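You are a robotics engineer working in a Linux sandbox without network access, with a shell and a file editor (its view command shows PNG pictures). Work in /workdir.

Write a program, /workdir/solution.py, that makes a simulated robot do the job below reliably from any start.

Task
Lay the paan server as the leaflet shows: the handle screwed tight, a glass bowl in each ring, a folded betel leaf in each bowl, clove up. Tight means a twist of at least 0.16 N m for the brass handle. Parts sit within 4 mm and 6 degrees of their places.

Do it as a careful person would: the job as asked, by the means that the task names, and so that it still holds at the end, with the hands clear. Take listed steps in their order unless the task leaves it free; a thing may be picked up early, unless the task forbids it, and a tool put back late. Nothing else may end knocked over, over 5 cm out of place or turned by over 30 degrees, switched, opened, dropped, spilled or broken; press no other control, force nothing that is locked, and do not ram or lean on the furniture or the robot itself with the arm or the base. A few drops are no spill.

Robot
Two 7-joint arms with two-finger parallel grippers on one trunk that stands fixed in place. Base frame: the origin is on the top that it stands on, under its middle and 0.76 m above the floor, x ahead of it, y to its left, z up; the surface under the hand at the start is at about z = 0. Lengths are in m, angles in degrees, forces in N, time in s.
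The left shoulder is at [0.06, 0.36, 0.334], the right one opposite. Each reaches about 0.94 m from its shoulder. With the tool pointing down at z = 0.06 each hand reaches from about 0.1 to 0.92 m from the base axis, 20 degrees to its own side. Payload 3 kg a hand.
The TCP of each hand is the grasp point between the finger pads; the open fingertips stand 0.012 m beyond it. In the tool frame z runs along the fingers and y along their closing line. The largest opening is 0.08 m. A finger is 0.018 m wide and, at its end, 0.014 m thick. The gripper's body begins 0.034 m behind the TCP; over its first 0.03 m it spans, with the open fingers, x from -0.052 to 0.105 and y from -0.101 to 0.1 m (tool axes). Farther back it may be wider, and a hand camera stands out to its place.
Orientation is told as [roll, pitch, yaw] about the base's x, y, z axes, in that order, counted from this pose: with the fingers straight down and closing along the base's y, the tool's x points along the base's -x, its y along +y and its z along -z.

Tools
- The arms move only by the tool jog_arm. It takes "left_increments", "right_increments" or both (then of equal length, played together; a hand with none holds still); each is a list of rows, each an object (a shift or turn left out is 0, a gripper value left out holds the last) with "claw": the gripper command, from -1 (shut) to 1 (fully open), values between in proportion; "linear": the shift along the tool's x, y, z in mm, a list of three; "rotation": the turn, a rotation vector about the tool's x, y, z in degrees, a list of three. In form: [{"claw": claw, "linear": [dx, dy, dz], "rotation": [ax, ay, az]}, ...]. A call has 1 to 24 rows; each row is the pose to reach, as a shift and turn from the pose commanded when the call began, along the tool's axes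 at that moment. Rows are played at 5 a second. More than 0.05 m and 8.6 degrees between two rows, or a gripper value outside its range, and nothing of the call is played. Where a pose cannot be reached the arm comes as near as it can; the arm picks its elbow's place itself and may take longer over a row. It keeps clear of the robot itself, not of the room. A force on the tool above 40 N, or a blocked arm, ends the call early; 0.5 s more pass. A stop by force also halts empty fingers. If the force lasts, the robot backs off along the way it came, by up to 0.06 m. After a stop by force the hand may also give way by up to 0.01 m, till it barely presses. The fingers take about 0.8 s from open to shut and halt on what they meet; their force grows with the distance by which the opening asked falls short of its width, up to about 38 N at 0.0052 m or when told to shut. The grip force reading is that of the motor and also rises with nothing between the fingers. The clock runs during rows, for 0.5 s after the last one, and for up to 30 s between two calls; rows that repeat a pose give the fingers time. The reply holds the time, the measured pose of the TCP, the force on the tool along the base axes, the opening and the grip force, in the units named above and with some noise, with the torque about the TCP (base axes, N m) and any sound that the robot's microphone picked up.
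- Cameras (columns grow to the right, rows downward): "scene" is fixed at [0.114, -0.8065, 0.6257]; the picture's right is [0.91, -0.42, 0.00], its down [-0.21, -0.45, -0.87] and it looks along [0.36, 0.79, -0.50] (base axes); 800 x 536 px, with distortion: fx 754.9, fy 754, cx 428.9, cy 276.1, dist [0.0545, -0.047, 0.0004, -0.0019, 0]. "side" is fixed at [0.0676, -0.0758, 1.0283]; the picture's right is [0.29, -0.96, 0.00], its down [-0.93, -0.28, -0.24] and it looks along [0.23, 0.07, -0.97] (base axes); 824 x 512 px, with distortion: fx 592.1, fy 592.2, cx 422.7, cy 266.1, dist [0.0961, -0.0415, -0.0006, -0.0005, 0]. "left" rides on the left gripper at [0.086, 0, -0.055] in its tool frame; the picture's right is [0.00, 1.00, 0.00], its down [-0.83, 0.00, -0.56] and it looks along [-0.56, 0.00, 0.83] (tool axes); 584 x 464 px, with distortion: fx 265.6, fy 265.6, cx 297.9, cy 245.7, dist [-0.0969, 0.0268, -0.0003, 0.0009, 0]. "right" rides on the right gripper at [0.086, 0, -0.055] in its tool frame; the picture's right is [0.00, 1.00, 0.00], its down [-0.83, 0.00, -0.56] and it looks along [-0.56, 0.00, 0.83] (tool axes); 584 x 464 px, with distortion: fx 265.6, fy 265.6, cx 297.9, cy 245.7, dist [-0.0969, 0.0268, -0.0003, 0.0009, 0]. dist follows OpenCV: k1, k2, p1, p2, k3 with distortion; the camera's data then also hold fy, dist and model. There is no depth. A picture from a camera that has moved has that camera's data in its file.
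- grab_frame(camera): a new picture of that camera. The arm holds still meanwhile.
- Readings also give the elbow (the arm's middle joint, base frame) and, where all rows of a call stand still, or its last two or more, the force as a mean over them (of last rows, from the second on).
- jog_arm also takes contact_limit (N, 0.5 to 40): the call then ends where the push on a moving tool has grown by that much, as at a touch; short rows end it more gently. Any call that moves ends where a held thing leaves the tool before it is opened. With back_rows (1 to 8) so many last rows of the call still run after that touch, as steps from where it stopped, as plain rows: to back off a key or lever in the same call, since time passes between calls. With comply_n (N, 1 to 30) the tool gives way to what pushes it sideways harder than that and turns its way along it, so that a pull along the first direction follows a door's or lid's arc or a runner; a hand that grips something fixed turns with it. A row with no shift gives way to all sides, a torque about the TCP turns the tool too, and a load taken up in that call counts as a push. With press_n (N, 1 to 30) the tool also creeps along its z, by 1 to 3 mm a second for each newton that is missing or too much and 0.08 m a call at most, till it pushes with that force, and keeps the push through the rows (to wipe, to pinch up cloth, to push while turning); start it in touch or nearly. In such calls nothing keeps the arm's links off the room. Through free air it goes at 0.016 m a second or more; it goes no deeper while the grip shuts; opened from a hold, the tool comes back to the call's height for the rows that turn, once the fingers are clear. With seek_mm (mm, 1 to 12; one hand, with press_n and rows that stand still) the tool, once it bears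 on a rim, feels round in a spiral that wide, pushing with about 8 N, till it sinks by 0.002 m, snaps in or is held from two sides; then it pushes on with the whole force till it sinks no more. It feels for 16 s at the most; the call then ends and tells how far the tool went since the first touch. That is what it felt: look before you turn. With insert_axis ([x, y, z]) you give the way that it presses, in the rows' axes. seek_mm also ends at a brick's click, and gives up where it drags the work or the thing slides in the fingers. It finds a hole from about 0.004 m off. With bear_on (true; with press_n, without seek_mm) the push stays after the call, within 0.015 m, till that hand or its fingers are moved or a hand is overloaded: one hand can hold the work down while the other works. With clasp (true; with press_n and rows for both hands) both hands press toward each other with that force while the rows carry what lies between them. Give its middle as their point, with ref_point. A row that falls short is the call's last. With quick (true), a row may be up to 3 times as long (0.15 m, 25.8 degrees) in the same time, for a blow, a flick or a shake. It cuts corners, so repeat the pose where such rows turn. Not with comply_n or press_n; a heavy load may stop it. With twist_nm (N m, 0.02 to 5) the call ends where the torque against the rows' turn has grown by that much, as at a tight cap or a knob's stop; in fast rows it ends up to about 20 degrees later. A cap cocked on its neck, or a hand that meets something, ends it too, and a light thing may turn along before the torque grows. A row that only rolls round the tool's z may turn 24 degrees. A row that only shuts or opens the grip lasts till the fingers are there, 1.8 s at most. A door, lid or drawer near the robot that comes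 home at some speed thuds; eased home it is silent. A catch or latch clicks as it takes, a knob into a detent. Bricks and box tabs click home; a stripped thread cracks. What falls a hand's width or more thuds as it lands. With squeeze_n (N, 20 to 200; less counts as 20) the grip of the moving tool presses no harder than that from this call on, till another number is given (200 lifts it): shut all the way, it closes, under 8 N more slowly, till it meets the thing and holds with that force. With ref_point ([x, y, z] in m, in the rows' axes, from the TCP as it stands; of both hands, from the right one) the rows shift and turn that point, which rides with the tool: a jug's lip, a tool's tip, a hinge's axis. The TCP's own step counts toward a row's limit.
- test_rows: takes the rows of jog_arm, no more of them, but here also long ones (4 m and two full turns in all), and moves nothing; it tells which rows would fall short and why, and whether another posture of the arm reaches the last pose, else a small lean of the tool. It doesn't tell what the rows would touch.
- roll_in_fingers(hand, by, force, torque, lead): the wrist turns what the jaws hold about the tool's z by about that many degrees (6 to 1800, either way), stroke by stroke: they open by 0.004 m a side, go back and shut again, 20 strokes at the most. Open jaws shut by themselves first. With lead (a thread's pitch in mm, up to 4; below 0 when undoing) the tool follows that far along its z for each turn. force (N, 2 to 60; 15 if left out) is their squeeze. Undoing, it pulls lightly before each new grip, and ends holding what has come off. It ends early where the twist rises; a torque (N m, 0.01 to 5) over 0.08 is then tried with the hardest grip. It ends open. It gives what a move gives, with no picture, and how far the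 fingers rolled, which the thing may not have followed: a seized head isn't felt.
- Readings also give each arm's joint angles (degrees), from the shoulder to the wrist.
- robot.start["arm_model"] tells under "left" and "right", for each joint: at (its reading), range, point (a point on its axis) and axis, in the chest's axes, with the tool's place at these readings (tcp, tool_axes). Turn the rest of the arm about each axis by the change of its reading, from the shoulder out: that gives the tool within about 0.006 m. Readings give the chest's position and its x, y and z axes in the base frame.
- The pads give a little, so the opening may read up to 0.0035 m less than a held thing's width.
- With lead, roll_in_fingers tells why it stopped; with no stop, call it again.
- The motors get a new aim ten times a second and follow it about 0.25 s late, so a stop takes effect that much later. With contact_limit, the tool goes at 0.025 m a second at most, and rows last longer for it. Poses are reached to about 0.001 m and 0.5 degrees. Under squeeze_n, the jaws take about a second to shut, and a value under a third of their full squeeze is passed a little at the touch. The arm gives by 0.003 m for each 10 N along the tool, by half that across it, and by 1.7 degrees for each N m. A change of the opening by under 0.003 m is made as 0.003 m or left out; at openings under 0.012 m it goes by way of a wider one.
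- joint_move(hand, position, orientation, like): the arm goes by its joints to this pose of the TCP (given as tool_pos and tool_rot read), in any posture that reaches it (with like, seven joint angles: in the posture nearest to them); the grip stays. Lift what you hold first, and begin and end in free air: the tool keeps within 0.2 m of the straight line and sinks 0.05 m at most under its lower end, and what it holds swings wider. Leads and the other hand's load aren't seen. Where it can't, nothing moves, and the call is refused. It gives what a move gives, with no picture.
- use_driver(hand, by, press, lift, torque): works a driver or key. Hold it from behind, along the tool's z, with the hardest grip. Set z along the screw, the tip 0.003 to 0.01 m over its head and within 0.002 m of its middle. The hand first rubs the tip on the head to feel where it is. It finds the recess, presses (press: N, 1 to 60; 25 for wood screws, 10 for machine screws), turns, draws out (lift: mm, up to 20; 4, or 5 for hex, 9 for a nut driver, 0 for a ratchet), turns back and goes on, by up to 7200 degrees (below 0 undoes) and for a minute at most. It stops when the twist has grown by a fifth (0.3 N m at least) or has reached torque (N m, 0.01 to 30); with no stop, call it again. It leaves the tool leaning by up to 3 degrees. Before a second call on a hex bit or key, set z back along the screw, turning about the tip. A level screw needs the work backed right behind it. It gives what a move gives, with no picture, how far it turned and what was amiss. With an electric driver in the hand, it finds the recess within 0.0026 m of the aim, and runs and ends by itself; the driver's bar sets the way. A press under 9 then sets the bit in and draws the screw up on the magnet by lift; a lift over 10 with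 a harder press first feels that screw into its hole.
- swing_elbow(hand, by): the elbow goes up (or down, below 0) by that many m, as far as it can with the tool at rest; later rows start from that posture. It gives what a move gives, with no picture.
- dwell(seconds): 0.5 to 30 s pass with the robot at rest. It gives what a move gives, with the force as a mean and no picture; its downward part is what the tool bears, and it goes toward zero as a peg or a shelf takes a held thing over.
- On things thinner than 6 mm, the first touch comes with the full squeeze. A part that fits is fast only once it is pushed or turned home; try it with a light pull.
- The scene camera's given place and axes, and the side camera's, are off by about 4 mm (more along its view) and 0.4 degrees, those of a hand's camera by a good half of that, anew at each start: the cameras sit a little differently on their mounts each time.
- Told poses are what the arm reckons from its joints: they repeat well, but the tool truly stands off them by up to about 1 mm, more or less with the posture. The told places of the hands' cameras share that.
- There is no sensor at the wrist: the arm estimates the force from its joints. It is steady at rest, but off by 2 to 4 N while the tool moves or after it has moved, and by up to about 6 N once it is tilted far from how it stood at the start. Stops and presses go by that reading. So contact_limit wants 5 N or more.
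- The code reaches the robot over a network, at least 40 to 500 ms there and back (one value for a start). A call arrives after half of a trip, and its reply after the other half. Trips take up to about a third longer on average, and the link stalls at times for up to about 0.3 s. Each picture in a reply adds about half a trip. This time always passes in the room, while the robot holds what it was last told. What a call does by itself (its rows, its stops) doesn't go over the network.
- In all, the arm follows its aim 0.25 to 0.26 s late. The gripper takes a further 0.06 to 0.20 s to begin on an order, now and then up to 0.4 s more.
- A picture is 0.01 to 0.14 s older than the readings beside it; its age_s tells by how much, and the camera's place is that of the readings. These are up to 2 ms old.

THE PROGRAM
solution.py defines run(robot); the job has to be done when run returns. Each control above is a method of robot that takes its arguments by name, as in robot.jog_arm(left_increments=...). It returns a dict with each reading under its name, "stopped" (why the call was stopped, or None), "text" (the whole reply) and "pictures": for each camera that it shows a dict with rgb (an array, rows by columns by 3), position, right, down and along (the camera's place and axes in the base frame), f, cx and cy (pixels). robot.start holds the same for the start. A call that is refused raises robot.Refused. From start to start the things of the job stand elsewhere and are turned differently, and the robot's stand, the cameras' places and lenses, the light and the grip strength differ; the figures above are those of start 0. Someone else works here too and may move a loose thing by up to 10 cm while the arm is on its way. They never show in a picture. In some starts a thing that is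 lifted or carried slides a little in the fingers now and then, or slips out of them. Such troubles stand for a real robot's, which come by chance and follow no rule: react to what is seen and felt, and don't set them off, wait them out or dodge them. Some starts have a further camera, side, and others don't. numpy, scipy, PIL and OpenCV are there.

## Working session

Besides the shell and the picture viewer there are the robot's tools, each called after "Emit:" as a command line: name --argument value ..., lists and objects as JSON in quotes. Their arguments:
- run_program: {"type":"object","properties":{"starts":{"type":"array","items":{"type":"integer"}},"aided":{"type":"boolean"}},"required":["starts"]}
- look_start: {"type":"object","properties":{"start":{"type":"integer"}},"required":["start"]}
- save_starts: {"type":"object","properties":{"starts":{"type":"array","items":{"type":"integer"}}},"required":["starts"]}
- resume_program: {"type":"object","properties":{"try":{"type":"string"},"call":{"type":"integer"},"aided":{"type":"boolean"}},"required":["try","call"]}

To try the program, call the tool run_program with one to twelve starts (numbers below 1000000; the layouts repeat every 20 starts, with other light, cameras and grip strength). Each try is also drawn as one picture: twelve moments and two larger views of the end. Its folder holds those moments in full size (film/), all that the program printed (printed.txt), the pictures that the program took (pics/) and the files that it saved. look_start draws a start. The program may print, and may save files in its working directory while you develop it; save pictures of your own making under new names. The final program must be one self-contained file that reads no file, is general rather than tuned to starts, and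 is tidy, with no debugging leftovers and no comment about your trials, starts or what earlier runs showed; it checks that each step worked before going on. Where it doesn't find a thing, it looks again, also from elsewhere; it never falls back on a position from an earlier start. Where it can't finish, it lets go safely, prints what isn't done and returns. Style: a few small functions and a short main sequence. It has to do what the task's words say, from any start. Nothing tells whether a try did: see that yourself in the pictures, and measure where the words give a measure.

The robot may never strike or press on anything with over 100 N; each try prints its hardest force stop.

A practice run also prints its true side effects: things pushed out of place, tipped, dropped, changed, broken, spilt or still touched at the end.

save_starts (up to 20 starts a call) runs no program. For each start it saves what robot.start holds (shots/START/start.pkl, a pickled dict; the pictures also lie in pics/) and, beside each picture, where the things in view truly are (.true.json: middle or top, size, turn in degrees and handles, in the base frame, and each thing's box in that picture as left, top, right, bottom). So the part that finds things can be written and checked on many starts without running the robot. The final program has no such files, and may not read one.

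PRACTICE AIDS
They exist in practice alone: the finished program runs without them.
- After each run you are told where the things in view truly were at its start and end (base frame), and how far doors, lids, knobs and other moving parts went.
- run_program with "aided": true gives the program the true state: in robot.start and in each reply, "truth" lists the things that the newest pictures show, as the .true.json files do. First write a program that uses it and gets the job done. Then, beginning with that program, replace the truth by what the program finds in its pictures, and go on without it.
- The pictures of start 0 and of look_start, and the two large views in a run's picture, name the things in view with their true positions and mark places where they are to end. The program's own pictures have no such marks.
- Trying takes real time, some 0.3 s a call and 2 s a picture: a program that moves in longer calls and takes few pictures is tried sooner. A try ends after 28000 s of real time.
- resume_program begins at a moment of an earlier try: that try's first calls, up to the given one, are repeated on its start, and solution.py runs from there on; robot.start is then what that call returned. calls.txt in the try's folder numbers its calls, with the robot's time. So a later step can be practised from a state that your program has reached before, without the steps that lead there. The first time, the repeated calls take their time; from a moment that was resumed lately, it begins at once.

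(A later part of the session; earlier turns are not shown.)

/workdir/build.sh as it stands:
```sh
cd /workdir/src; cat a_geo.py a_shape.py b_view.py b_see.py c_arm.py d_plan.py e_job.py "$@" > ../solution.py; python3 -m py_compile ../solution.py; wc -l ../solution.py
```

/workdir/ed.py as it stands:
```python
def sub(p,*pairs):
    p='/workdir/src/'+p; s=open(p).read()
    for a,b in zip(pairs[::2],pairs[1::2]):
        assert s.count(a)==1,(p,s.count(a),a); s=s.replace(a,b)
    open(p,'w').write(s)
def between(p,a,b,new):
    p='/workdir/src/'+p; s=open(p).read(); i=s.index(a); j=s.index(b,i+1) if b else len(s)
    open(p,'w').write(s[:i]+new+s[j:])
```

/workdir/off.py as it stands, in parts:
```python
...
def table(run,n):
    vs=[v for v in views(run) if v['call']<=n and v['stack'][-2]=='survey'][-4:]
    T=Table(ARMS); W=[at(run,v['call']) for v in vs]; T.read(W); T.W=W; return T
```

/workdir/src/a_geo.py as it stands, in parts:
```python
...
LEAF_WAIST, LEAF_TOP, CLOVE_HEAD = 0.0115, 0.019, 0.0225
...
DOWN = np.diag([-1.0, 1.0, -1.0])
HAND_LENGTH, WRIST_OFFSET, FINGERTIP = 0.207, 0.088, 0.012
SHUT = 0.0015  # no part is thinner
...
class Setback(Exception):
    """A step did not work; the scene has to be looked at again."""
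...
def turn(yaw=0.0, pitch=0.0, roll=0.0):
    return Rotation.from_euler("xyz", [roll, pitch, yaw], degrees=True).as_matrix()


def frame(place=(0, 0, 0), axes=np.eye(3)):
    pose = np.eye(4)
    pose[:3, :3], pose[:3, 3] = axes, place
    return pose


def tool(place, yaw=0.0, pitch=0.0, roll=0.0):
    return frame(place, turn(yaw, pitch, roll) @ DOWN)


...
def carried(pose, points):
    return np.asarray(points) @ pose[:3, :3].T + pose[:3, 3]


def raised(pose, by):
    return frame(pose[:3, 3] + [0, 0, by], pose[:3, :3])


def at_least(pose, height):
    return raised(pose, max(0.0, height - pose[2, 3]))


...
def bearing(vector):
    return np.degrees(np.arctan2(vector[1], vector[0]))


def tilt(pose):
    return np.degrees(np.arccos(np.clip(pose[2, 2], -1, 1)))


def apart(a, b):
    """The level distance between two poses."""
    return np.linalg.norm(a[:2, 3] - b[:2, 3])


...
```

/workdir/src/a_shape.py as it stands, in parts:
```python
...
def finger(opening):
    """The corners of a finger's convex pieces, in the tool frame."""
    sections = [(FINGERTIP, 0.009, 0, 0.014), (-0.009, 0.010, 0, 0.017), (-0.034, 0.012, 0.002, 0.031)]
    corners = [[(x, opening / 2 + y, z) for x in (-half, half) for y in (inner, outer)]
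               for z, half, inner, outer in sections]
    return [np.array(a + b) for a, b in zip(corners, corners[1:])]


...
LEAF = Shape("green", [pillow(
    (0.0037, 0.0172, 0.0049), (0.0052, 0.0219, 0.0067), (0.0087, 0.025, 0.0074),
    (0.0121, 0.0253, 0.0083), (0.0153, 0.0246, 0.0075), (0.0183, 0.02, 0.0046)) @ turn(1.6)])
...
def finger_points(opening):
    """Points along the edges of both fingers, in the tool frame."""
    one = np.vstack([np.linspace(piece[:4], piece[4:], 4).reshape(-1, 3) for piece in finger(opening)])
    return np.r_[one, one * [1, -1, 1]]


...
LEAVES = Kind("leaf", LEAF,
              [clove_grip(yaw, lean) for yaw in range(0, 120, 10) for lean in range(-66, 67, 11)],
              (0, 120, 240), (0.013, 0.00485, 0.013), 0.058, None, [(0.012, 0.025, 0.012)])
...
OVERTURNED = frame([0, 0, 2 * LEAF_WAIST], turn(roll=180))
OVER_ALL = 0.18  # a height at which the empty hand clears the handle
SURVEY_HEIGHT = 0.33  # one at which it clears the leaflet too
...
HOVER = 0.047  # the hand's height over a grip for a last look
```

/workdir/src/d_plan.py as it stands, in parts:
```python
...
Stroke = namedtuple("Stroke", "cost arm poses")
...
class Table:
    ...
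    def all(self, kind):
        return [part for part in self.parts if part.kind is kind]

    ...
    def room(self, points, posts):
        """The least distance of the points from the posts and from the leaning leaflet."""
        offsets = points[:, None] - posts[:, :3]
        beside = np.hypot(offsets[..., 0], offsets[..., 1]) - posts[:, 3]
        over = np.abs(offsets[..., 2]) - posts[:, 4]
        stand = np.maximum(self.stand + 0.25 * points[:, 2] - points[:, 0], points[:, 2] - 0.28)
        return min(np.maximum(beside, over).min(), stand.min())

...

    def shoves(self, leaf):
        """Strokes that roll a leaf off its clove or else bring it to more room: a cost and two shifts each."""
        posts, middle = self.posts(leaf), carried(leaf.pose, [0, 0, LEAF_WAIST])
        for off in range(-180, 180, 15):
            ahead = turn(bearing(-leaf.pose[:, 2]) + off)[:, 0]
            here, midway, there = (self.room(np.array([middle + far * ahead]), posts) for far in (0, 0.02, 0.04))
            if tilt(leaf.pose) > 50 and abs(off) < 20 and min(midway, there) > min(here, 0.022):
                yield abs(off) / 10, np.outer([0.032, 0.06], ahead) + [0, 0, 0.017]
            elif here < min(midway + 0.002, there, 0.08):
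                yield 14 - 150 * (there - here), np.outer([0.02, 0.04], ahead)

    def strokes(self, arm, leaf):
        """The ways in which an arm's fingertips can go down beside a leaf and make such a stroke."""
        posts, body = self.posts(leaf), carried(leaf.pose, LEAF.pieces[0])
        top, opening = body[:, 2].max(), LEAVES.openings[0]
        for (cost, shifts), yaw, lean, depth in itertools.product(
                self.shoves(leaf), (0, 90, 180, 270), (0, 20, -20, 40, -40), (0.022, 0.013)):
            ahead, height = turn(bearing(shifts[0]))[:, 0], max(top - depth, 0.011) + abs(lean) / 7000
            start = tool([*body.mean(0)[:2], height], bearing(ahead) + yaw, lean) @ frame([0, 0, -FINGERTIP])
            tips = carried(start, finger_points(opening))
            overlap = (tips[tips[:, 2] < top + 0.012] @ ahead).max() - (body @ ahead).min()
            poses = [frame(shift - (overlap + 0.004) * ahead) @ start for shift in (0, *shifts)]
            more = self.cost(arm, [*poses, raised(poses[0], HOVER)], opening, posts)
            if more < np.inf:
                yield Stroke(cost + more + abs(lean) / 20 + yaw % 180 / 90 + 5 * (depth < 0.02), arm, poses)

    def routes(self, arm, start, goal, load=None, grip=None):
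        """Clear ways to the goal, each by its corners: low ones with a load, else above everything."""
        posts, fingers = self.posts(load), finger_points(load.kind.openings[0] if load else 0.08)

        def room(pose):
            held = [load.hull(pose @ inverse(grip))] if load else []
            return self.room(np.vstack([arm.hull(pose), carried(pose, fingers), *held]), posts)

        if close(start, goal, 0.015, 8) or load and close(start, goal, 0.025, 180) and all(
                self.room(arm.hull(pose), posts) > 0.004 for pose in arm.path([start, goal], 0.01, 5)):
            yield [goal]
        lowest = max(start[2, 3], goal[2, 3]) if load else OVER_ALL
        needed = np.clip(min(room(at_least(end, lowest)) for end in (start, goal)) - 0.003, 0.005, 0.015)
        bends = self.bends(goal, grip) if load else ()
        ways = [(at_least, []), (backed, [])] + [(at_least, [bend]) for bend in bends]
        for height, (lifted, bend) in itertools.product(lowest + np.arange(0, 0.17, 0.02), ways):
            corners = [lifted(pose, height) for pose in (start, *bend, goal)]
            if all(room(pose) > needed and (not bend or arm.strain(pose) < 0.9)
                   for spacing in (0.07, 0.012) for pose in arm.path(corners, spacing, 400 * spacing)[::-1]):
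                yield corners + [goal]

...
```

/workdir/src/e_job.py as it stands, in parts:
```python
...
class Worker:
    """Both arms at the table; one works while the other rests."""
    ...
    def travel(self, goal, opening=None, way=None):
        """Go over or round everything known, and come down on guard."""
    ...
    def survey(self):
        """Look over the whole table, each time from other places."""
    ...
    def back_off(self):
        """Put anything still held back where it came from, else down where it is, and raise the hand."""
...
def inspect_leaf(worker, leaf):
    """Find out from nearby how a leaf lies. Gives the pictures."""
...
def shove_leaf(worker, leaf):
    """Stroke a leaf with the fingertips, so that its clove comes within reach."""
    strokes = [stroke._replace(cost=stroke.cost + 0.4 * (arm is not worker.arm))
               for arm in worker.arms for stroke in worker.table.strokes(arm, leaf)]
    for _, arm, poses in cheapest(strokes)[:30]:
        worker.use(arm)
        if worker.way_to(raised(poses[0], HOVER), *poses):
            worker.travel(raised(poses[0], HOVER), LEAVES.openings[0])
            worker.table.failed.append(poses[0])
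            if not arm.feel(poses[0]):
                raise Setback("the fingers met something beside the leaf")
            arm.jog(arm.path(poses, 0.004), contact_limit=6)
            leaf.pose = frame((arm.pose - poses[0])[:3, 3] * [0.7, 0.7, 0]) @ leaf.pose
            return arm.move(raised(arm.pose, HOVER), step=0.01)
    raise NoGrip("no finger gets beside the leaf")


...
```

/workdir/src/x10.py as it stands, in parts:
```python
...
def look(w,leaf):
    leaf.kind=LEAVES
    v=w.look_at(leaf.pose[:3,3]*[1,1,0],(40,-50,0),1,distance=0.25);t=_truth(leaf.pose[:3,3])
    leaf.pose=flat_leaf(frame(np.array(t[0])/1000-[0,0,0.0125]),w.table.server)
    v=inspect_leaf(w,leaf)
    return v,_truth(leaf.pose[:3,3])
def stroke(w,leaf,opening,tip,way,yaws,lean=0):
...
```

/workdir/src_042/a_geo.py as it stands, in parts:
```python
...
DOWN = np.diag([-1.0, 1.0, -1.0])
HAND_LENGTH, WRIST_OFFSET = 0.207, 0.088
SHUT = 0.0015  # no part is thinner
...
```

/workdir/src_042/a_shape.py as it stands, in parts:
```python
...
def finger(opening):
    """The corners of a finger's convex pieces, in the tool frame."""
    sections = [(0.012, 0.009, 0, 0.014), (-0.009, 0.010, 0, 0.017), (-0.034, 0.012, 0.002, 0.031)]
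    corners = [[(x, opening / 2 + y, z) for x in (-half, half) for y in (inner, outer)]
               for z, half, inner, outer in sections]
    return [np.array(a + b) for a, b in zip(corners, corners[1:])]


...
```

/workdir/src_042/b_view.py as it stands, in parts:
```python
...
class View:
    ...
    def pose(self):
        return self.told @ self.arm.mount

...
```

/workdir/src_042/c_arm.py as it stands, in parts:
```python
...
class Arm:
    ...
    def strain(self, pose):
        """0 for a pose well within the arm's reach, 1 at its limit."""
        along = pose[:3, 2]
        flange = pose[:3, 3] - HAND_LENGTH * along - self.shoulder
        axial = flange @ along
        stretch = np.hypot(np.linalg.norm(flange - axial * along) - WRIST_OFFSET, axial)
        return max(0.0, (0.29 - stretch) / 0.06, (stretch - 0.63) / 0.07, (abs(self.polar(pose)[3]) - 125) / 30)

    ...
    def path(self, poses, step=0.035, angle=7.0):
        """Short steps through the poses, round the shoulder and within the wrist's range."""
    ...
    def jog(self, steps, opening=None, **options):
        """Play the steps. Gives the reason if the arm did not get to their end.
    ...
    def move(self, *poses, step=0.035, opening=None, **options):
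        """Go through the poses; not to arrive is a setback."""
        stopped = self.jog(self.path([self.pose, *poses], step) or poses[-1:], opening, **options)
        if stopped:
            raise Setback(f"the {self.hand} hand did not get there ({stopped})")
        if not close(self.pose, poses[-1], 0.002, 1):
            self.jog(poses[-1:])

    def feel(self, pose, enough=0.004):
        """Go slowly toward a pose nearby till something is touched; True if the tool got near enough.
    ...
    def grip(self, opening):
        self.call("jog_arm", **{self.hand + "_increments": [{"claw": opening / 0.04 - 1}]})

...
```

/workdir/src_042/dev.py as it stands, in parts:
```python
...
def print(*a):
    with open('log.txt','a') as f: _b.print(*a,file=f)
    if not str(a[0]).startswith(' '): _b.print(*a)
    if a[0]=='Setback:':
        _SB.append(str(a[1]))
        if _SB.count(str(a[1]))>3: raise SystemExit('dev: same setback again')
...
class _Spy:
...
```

Emit:
resume_program --try "039_start5" --call 201 --aided true

```text
start 5: the program ran to its end; ended at 1531 s after 438 calls; force stops 0; side effects: none; picture: runs/049_start5/film.png
truly, at the start (base frame, m): paan server middle [0.305, 0.155, 0.016], turned -90.0 degrees; glass serving bowl middle [0.237, 0.35, 0.035], turned -90.0 degrees; folded betel leaf middle [0.268, -0.064, 0.02], turned -45.0 degrees; glass serving bowl middle [0.355, 0.35, 0.035], turned -50.0 degrees; folded betel leaf middle [0.465, 0.027, 0.017], turned -108.0 degrees; glass serving bowl middle [0.473, 0.35, 0.035], turned -10.0 degrees; folded betel leaf middle [0.393, -0.052, 0.02], turned 150.0 degrees; brass handle middle [0.47, -0.038, 0.071], turned -90.0 degrees; lid middle [0.6, -0.28, 0.093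], turned -102.0 degrees; leaflet middle [0.645, 0.136, 0.133], turned -89.0 degrees; steel cup of rock sugar middle [0.47, -0.155, 0.02], turned -90.0 degrees; honey jar middle [0.6, -0.28, 0.048], turned -102.0 degrees; steel cup of cardamom pods middle [0.415, -0.235, 0.02], turned -90.0 degrees; steel cup of fennel seeds middle [0.38, -0.15, 0.02], turned -90.0 degrees; glass bowl middle [0.688, 0.412, 0.027], turned 0.0 degrees; folded betel leaf piece middle [0.683, 0.412, 0.011], its own corners [[0.676, 0.399, 0.011], [0.676, 0.4, 0.014], [0.696, 0.424, 0.017], [0.699, 0.424, 0.016]], 51% lying open
truly, at the end (base frame, m): paan server middle [0.305, 0.155, 0.016], turned -90.0 degrees; glass serving bowl middle [0.273, 0.1, 0.043], turned 178.0 degrees; folded betel leaf middle [0.132, 0.219, 0.013], turned -34.0 degrees; glass serving bowl middle [0.369, 0.156, 0.043], turned -52.0 degrees; folded betel leaf middle [0.465, 0.027, 0.017], turned -108.0 degrees; glass serving bowl middle [0.275, 0.209, 0.043], turned 125.0 degrees; folded betel leaf middle [0.393, -0.052, 0.02], turned 150.0 degrees; brass handle middle [0.305, 0.155, 0.082], turned -55.0 degrees; leaflet middle [0.645, 0.136, 0.133], turned -89.0 degrees; leaf board middle [0.355, -0.038, 0.01], turned -90.0 degrees; side plate middle [0.31, -0.435, 0.01], turned -90.0 degrees; bowl board middle [0.355, 0.35, 0.004], turned -90.0 degrees; lid middle [0.56, -0.45, 0.059], turned -12.0 degrees; steel cup of rock sugar middle [0.47, -0.155, 0.02], turned -90.0 degrees; steel cup of fennel seeds middle [0.38, -0.15, 0.02], turned -90.0 degrees; food box middle [0.56, -0.45, 0.03], turned -12.0 degrees
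SHOVE 50 ([220, 31, 13], 140) flip 137 head 137 len 0.059 rise 0.017 z 0.028 r [   0.   20. -133.]
SHOVE 66 ([210, 40, 13], 140) flip 136 head 137 len 0.060 rise 0.017 z 0.029 r [  -0.   20. -134.]
SHOVE 82 ([201, 48, 13], 140) flip 132 head 132 len 0.060 rise 0.017 z 0.027 r [  -0.   20. -138.]
SHOVE 98 ([190, 60, 13], 140) flip 125 head 126 len 0.060 rise 0.017 z 0.027 r [  -0.   20. -145.]
SHOVE 114 ([183, 71, 13], 140) flip 127 head 128 len 0.059 rise 0.016 z 0.029 r [   0.   20. -142.]
SHOVE 130 ([177, 79, 13], 140) flip 129 head 130 len 0.060 rise 0.016 z 0.026 r [  -0.   20. -140.]
Setback: a leaf does not come to lie clove up
SHOVE 167 ([167, 91, 13], 140) flip 132 head 133 len 0.060 rise 0.016 z 0.027 r [  -0.   20. -138.]
SHOVE 183 ([158, 101, 13], 140) flip 130 head 129 len 0.039 rise 0.016 z 0.025 r [  -0.   20. -140.]
SHOVE 199 ([144, 117, 13], 140) flip 131 head 130 len 0.059 rise 0.017 z 0.027 r [   0.   20. -139.]
SHOVE 215 ([136, 126, 13], 140) flip 135 head 134 len 0.060 rise 0.017 z 0.023 r [ -0.   0. 135.]
SHOVE 230 ([125, 138, 13], 140) flip 137 head 137 len 0.059 rise 0.017 z 0.026 r [   0.   20. -134.]
SHOVE 246 ([113, 149, 13], 140) flip 133 head 133 len 0.060 rise 0.017 z 0.023 r [ -0.   0. 133.]
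Setback: a leaf does not come to lie clove up
SHOVE 304 ([102, 162, 13], 140) flip 131 head 131 len 0.060 rise 0.018 z 0.025 r [  -0.   20. -139.]
SHOVE 322 ([90, 176, 13], 140) flip 133 head 148 len 0.060 rise 0.018 z 0.025 r [  -0.   20. -122.]
SHOVE 341 ([64, 198, 13], 140) flip 121 head -14 len 0.040 rise 0.000 z 0.025 r [ -0. -20.  76.]
SHOVE 356 ([89, 196, 13], 140) flip 133 head 133 len 0.059 rise 0.017 z 0.025 r [  0. -20. 132.]
SHOVE 376 ([85, 202, 13], 140) flip 129 head -6 len 0.040 rise -0.000 z 0.025 r [ -0. -20.  84.]
SHOVE 391 ([111, 204, 13], 140) flip 142 head 23 len 0.040 rise -0.000 z 0.025 r [ -0. -20. 112.]
Setback: a leaf does not come to lie clove up
```

```bash
cd /workdir && cat > src/x11.py <<'E'

# ---- dev only: half strokes on an overturned leaf
def _truth(p):
    c=[t for t in _SPY.truth or [] if t['name']=='folded betel leaf']
    t=min(c,key=lambda t:np.linalg.norm(np.array(t['centre'][:2])-p[:2]),default=None)
    return t and (np.round(np.array(t['centre'])*1000).astype(int).tolist(),t['tilt'])
def half(w,leaf,floor,opening,slope,kind,lean=0,go=0.016,tip=0.003):
    a=w.arm;body=carried(leaf.pose,LEAF.pieces[0]);head=bearing(-leaf.pose[:,2]);ahead=turn(head)[:,0];mid=carried(leaf.pose,[0,0,LEAF_WAIST])
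    opts=[]
    for yaw in ((0,180) if kind=='x' else (90,270)):
        s=frame([*mid[:2],0],turn(head,-lean)@turn(yaw)@DOWN)
        tips=carried(s,finger_points(opening));s=raised(s,floor+tip-tips[:,2].min());tips=carried(s,finger_points(opening))
        tips=tips[tips[:,2]<floor+0.03]
        if kind=='pad': tips=tips[tips@ahead<s[:3,3]@ahead]
        over=(tips@ahead).max()-(body@ahead).min()
        s=frame(-(over+0.003)*ahead)@s
        opts.append((a.strain(s),s))
    s=min(opts,key=lambda o:o[0])[1]
    P=[frame(f*ahead+[0,0,u])@s for f,u in ((0.005,0),(0.005+go,go*slope))]
    w.travel(raised(s,HOVER),opening);a.grip(opening);ok=a.feel(s,0.002)
    a.jog(a.path([s,*P],0.003));a.look();t=_truth(mid)
    a.jog(a.path([P[1],P[0],s],0.003));a.move(raised(a.pose,HOVER),step=0.01)
    return head,ok,t
def run(robot):
    global _SPY
    _SPY=_Spy(robot); np.set_printoptions(suppress=True)
    w=Worker(_SPY);w.survey()
    leaf=max(w.table.all(LEAVES),key=lambda p:(tilt(p.pose)>20)-apart(p.pose,frame(_AT)))
    for kw in VARIANTS:
        try:
            inspect_leaf(w,leaf);t0=_truth(leaf.pose[:3,3])
            if t0[1]<130: print('up',t0);break
            head,ok,t=half(w,leaf,0.008*(t0[0][2]>15),**kw)
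            print(kw,ok,t0,'->',t[1],'moved',np.round((turn(-head)@(np.array(t[0])-t0[0]))))
        except Setback as e:
            print('sb',kw,e);w.back_off()
_AT=[0.347,-0.21,0]
VARIANTS=[dict(opening=0,slope=0.7,kind='x'),dict(opening=0.08,slope=0.7,kind='pad'),dict(opening=0,slope=0.7,kind='x',lean=20),
 dict(opening=0,slope=1.2,kind='x',go=0.013),dict(opening=0.08,slope=1.2,kind='pad',go=0.013),dict(opening=0,slope=0.7,kind='y'),dict(opening=0.012,slope=0.7,kind='x',go=0.02),
 dict(opening=0,slope=0.3,kind='x'),dict(opening=0.08,slope=0.3,kind='pad')]
E
sh build.sh dev.py x11.py
```

```text
1527 ../solution.py
```

Emit:
resume_program --try "039_start1" --call 511 --aided true

```text
start 1: the program ran to its end; ended at 1150 s after 154 calls; force stops 0; side effects: none; picture: runs/050_start1/film.png
truly, at the start (base frame, m): paan server middle [0.255, 0.005, 0.016], turned -90.0 degrees; glass serving bowl middle [0.187, 0.2, 0.035], turned -90.0 degrees; folded betel leaf middle [0.13, -0.153, 0.015], turned 174.0 degrees; glass serving bowl middle [0.305, 0.2, 0.035], turned -50.0 degrees; folded betel leaf middle [0.269, -0.183, 0.02], turned -18.0 degrees; glass serving bowl middle [0.423, 0.2, 0.035], turned -10.0 degrees; folded betel leaf middle [0.344, -0.192, 0.02], turned 29.0 degrees; brass handle middle [0.42, -0.188, 0.071], turned -90.0 degrees; leaflet middle [0.593, -0.03, 0.133], turned -90.0 degrees; lid middle [0.55, -0.43, 0.093], turned -102.0 degrees; steel cup of cardamom pods middle [0.365, -0.385, 0.02], turned -90.0 degrees; steel cup of fennel seeds middle [0.33, -0.3, 0.02], turned -90.0 degrees; glass bowl middle [0.623, 0.257, 0.027], turned -6.0 degrees; steel cup of rock sugar middle [0.42, -0.305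, 0.02], turned -90.0 degrees; honey jar middle [0.55, -0.43, 0.048], turned -102.0 degrees; rolled betel leaf piece middle [0.618, 0.276, 0.011], its own corners [[0.605, 0.269, 0.007], [0.604, 0.27, 0.009], [0.629, 0.287, 0.017], [0.631, 0.284, 0.013]], 37% lying open
truly, at the end (base frame, m): paan server middle [0.255, 0.005, 0.016], turned -90.0 degrees; glass serving bowl middle [0.222, -0.05, 0.043], turned -166.0 degrees; folded betel leaf middle [-0.067, -0.127, 0.012], turned -17.0 degrees; glass serving bowl middle [0.319, 0.004, 0.043], turned -64.0 degrees; folded betel leaf middle [0.228, 0.062, 0.033], turned 29.0 degrees; glass serving bowl middle [0.225, 0.06, 0.043], turned -70.0 degrees; folded betel leaf middle [0.375, -0.249, 0.013], turned 9.0 degrees; brass handle middle [0.255, 0.005, 0.082], turned -49.0 degrees; steel cup of fennel seeds middle [0.33, -0.3, 0.02], turned -90.0 degrees; leaf board middle [0.3, -0.188, 0.01], turned -90.0 degrees; steel cup of cardamom pods middle [0.365, -0.385, 0.02], turned -90.0 degrees; steel cup of rock sugar middle [0.434, -0.324, 0.02], turned -94.0 degrees; lid middle [0.55, -0.43, 0.093], turned -102.0 degrees; honey jar middle [0.55, -0.43, 0.048], turned -102.0 degrees; lid middle [0.51, -0.6, 0.059], turned -12.0 degrees; side plate middle [0.26, -0.585, 0.01], turned -90.0 degrees
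{'opening': 0, 'slope': 0.7, 'kind': 'x'} True ([346, -201, 17], 140) -> 126 moved [10.  0.  2.]
{'opening': 0.08, 'slope': 0.7, 'kind': 'pad'} True ([350, -209, 17], 140) -> 123 moved [11. -1.  3.]
{'opening': 0, 'slope': 0.7, 'kind': 'x', 'lean': 20} True ([355, -216, 17], 140) -> 118 moved [ 8. -1.  4.]
{'opening': 0, 'slope': 1.2, 'kind': 'x', 'go': 0.013} True ([358, -219, 17], 140) -> 119 moved [ 6. -0.  4.]
{'opening': 0.08, 'slope': 1.2, 'kind': 'pad', 'go': 0.013} True ([360, -222, 17], 140) -> 119 moved [ 7. -0.  3.]
{'opening': 0, 'slope': 0.7, 'kind': 'y'} True ([364, -226, 17], 140) -> 116 moved [25. -7. -4.]
up ([375, -249, 13], 116)
```

```bash
cd /workdir && python3 - <<'E'
from ed import *
between('d_plan.py','    def shoves(','    def routes(','''    def shoves(self, leaf):
        """The costs, bearings and courses of strokes that roll a leaf off its clove or bring it to more room."""
        posts, middle = self.posts(leaf), carried(leaf.pose, [0, 0, LEAF_WAIST])
        for off in range(-180, 180, 15):
            heading = bearing(-leaf.pose[:, 2]) + off
            here, midway, there = (self.room(middle + [turn(heading)[:, 0] * far], posts) for far in (0, 0.02, 0.04))
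            if tilt(leaf.pose) > 50 and abs(off) < 20 and min(midway, there) > min(here, 0.022):
                yield abs(off) / 10, heading, ROLL
            elif here < min(midway + 0.002, there, 0.08):
                yield 14 - 150 * (there - here), heading, SHOVE

    def strokes(self, arm, leaf):
        """The ways in which an arm's shut fingers can go down beside a leaf and make such a stroke."""
        posts, body = self.posts(leaf), carried(leaf.pose, LEAF.pieces[0])
        for (cost, heading, course), yaw, lean, higher in itertools.product(
                self.shoves(leaf), (0, 90, 180, 270), (0, 15, -15, 30, -30), (0, 0.008)):
            ahead, start = turn(heading)[:, 0], tool(body.mean(0), heading + yaw, lean)
            tips = carried(start, finger_points(0))
            overlap = (tips[tips[:, 2] < tips[:, 2].min() + 0.03] @ ahead).max() - (body @ ahead).min()
            up = max(body[:, 2].min(), 0.003) + higher - tips[:, 2].min()
            poses = [raised(frame((far - overlap) * ahead) @ start, up + rise) for far, rise in course]
            more = self.cost(arm, [*poses, raised(poses[0], HOVER)], 0, posts)
            if more < np.inf:
                yield Stroke(cost + more + abs(lean) / 10 + yaw % 180 / 90 + 800 * higher, arm, poses)

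''')
sub('a_geo.py','HAND_LENGTH, WRIST_OFFSET, FINGERTIP = 0.207, 0.088, 0.012','HAND_LENGTH, WRIST_OFFSET = 0.207, 0.088')
sub('a_shape.py','sections = [(FINGERTIP, 0.009','sections = [(0.012, 0.009',
'OVER_ALL =','''ROLL = [(-0.003, 0), (0.002, 0), (0.013, 0.012), (0.033, 0.022), (0.055, 0.023)]  # a fingertip's way ahead and up
SHOVE = [(-0.003, 0), (0.005, 0.004), (0.02, 0.006), (0.035, 0.006)]
OVER_ALL =''')
sub('e_job.py','worker.travel(raised(poses[0], HOVER), LEAVES.openings[0])','worker.travel(raised(poses[0], HOVER), 0)',
'''            if not arm.feel(poses[0]):
                raise Setback("the fingers met something beside the leaf")
            arm.jog(arm.path(poses, 0.004), contact_limit=6)
''','''            if not arm.feel(poses[0], 0.01):
                raise Setback("the fingers met something beside the leaf")
            arm.jog(arm.path([at_least(pose, arm.pose[2, 3] + 0.001) for pose in poses], 0.004), contact_limit=6)
''')
E
sh build.sh dev.py x9.py
```

```text
1533 ../solution.py
```

Emit:
resume_program --try "039_start5" --call 201 --aided true

```text
start 5: the program ran to its end; ended at 834 s after 136 calls; force stops 0; side effects: none; picture: runs/051_start5/film.png
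truly, at the start (base frame, m): paan server middle [0.305, 0.155, 0.016], turned -90.0 degrees; glass serving bowl middle [0.237, 0.35, 0.035], turned -90.0 degrees; folded betel leaf middle [0.268, -0.064, 0.02], turned -45.0 degrees; glass serving bowl middle [0.355, 0.35, 0.035], turned -50.0 degrees; folded betel leaf middle [0.465, 0.027, 0.017], turned -108.0 degrees; glass serving bowl middle [0.473, 0.35, 0.035], turned -10.0 degrees; folded betel leaf middle [0.393, -0.052, 0.02], turned 150.0 degrees; brass handle middle [0.47, -0.038, 0.071], turned -90.0 degrees; lid middle [0.6, -0.28, 0.093], turned -102.0 degrees; leaflet middle [0.645, 0.136, 0.133], turned -89.0 degrees; steel cup of rock sugar middle [0.47, -0.155, 0.02], turned -90.0 degrees; honey jar middle [0.6, -0.28, 0.048], turned -102.0 degrees; steel cup of cardamom pods middle [0.415, -0.235, 0.02], turned -90.0 degrees; steel cup of fennel seeds middle [0.38, -0.15, 0.02], turned -90.0 degrees; glass bowl middle [0.688, 0.412, 0.027], turned 0.0 degrees; folded betel leaf piece middle [0.683, 0.412, 0.011], its own corners [[0.676, 0.399, 0.011], [0.676, 0.4, 0.014], [0.696, 0.424, 0.017], [0.699, 0.424, 0.016]], 51% lying open
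truly, at the end (base frame, m): paan server middle [0.305, 0.155, 0.016], turned -90.0 degrees; glass serving bowl middle [0.273, 0.1, 0.043], turned 178.0 degrees; folded betel leaf middle [0.373, 0.159, 0.033], turned 28.0 degrees; glass serving bowl middle [0.369, 0.156, 0.043], turned -52.0 degrees; folded betel leaf middle [0.465, 0.027, 0.017], turned -108.0 degrees; glass serving bowl middle [0.275, 0.209, 0.043], turned 125.0 degrees; folded betel leaf middle [0.393, -0.052, 0.02], turned 150.0 degrees; brass handle middle [0.305, 0.155, 0.082], turned -55.0 degrees; leaf board middle [0.355, -0.038, 0.01], turned -90.0 degrees; bowl board middle [0.355, 0.35, 0.004], turned -90.0 degrees; leaflet middle [0.645, 0.136, 0.133], turned -89.0 degrees; steel cup of fennel seeds middle [0.38, -0.15, 0.02], turned -90.0 degrees; steel cup of rock sugar middle [0.47, -0.155, 0.02], turned -90.0 degrees; fresh betel leaf middle [0.399, 0.594, 0.005], its own corners [[0.341, 0.611, 0.004], [0.356, 0.552, 0.006], [0.412, 0.562, 0.005], [0.395, 0.629, 0.004]], 100% lying open; steel thali middle [0.37, 0.56, 0.012], turned -90.0 degrees; fresh betel leaf middle [0.321, 0.555, 0.005], its own corners [[0.297, 0.498, 0.004], [0.355, 0.504, 0.005], [0.324, 0.62, 0.004], [0.321, 0.62, 0.004]], 100% lying open
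SHOVE 50 ([220, 31, 13], 140) flip 136 head 137 len 0.058 rise 0.023 z 0.017 r [  0. -15.  46.]
SHOVE 70 ([187, 63, 13], 140) flip 133 head 132 len 0.058 rise 0.022 z 0.018 l [   0.   30. -138.]
SHOVE 89 ([156, 94, 13], 140) flip 143 head 143 len 0.057 rise 0.022 z 0.017 r [   0.   15. -127.]
SHOVE 105 ([122, 115, 13], 140) flip -175 head -175 len 0.058 rise 0.023 z 0.017 r [-0. 15.  5.]
laid
```

Emit:
resume_program --try "039_start3" --call 208 --aided true

```text
start 3: the program ran to its end; ended at 1000 s after 335 calls; force stops 0; side effects: none; picture: runs/052_start3/film.png
truly, at the start (base frame, m): paan server middle [0.305, 0.105, 0.016], turned -90.0 degrees; glass serving bowl middle [0.237, 0.3, 0.035], turned -90.0 degrees; folded betel leaf middle [0.214, -0.122, 0.02], turned 50.0 degrees; glass serving bowl middle [0.355, 0.3, 0.035], turned -50.0 degrees; folded betel leaf middle [0.322, -0.044, 0.02], turned 79.0 degrees; glass serving bowl middle [0.473, 0.3, 0.035], turned -10.0 degrees; folded betel leaf middle [0.507, -0.023, 0.016], turned -8.0 degrees; brass handle middle [0.47, -0.088, 0.071], turned -90.0 degrees; lid middle [0.6, -0.33, 0.093], turned -102.0 degrees; leaflet middle [0.648, 0.041, 0.133], turned -92.0 degrees; honey jar middle [0.6, -0.33, 0.048], turned -102.0 degrees; steel cup of rock sugar middle [0.47, -0.205, 0.02], turned -90.0 degrees; steel cup of cardamom pods middle [0.415, -0.285, 0.02], turned -90.0 degrees; steel cup of fennel seeds middle [0.38, -0.2, 0.02], turned -90.0 degrees; glass bowl middle [0.64, 0.348, 0.027], turned 20.0 degrees; folded betel leaf piece middle [0.635, 0.347, 0.011], its own corners [[0.633, 0.332, 0.011], [0.632, 0.333, 0.014], [0.643, 0.362, 0.017], [0.646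, 0.363, 0.016]], 52% lying open
truly, at the end (base frame, m): paan server middle [0.305, 0.105, 0.016], turned -90.0 degrees; glass serving bowl middle [0.271, 0.051, 0.043], turned -165.0 degrees; folded betel leaf middle [0.216, -0.064, 0.017], turned 2.0 degrees; glass serving bowl middle [0.367, 0.104, 0.043], turned -65.0 degrees; folded betel leaf middle [0.348, -0.053, 0.02], turned 80.0 degrees; glass serving bowl middle [0.273, 0.158, 0.043], turned 5.0 degrees; folded betel leaf middle [0.507, -0.023, 0.012], turned -8.0 degrees; brass handle middle [0.305, 0.105, 0.082], turned -60.0 degrees; leaflet middle [0.649, 0.041, 0.133], turned -91.0 degrees; leaf board middle [0.387, -0.098, 0.01], turned -89.0 degrees; steel cup of rock sugar middle [0.47, -0.205, 0.02], turned -90.0 degrees; fresh betel leaf middle [0.399, 0.544, 0.005], its own corners [[0.341, 0.561, 0.004], [0.356, 0.502, 0.006], [0.412, 0.512, 0.005], [0.395, 0.579, 0.004]], 100% lying open; steel cup of fennel seeds middle [0.38, -0.2, 0.02], turned -90.0 degrees; steel thali middle [0.37, 0.51, 0.012], turned -90.0 degrees; fresh betel leaf middle [0.321, 0.505, 0.005], its own corners [[0.297, 0.448, 0.004], [0.355, 0.454, 0.005], [0.325, 0.57, 0.004], [0.321, 0.57, 0.004]], 100% lying open; napkin middle [0.31, 0.735, 0.002], its own corners [[0.233, 0.803, 0.001], [0.232, 0.797, 0.002], [0.237, 0.798, 0.003], [0.239, 0.8, 0.004]], 27% lying open
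SHOVE 50 ([180, 35, 13], 140) flip -86 head -86 len 0.058 rise 0.022 z 0.017 r [   0.   15. -176.]
SHOVE 70 ([183, -11, 13], 140) flip 72 head 86 len 0.058 rise 0.023 z 0.017 l [ -0.  -0. 177.]
SHOVE 86 ([184, -11, 13], 140) flip -85 head -85 len 0.058 rise 0.023 z 0.017 l [   0.   15. -176.]
SHOVE 102 ([168, -37, 13], 140) flip -38 head -23 len 0.058 rise 0.023 z 0.025 l [ -0. -15. 157.]
SHOVE 123 ([180, -41, 13], 140) flip -38 head -53 len 0.052 rise 0.023 z 0.015 r [-0. -0. 37.]
SHOVE 140 ([190, -72, 13], 140) flip -2 head 13 len 0.058 rise 0.023 z 0.015 l [  -0.    0. -167.]
Setback: a leaf does not come to lie clove up
Setback: the leaf is not in the fingers
Setback: the leaf is not in the fingers
```

```bash
cd /workdir && rm -rf src_stroke && cp -r src src_stroke && for f in a_geo a_shape b_view b_see c_arm d_plan e_job throw; do cp src_042/$f.py src/$f.py; done && diff -r src src_038 | grep -v "^Only" | head -50; sh build.sh && cp solution.py sol_053.py && sh build.sh dev.py
```

```text
diff -r src/c_arm.py src_038/c_arm.py
141,148c141,146
<         """Go straight up or, while the robot itself is in the way, by steps that slant forward."""
<         for _ in range(12):
<             top = at_least(self.pose, height)
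<             steps = [frame([ahead, 0, 0.03 - ahead]) @ self.pose for ahead in (0, 0.01, 0.02, 0.03)]
<             goal = next(filter(self.reaches, [top, *steps]), top)
<             self.jog(self.path([self.pose, goal], 0.015))
<             if goal is top:
<                 return
---
>         """Go straight up or, where the robot itself is in the way, by a step forward."""
>         low = at_least(self.pose, min(height, 0.11))
>         corners = [frame([ahead, 0, 0]) @ low for ahead in (0, 0.05, 0.1)]
>         ways = [[low, corner, at_least(corner, height)] for corner in corners]
>         way = next((way for way in ways if self.reaches(*way)), ways[0])
>         self.jog(self.path([self.pose, *way], 0.015))
diff -r src/dev.py src_038/dev.py
20c20
<             if s.n>1400: raise SystemExit('dev call budget')
---
>             if s.n>1100: raise SystemExit('dev call budget')
diff -r src/throw.py src_038/throw.py
11c11
<             i=int(rg.uniform(0.15,0.8)*len(st));a.jog(st[:i+1])
---
>             i=int(rg.uniform(0.2,0.9)*len(st));a.jog(st[:i+1])
15c15
<                 if rg.random()<0.4 and s.table.room(a.hull(Q[1]),s.table.posts(p))>0.01:
---
>                 if s.table.room(a.hull(Q[1]),s.table.posts(p))>0.01:
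1379 ../solution.py
1468 ../solution.py
```

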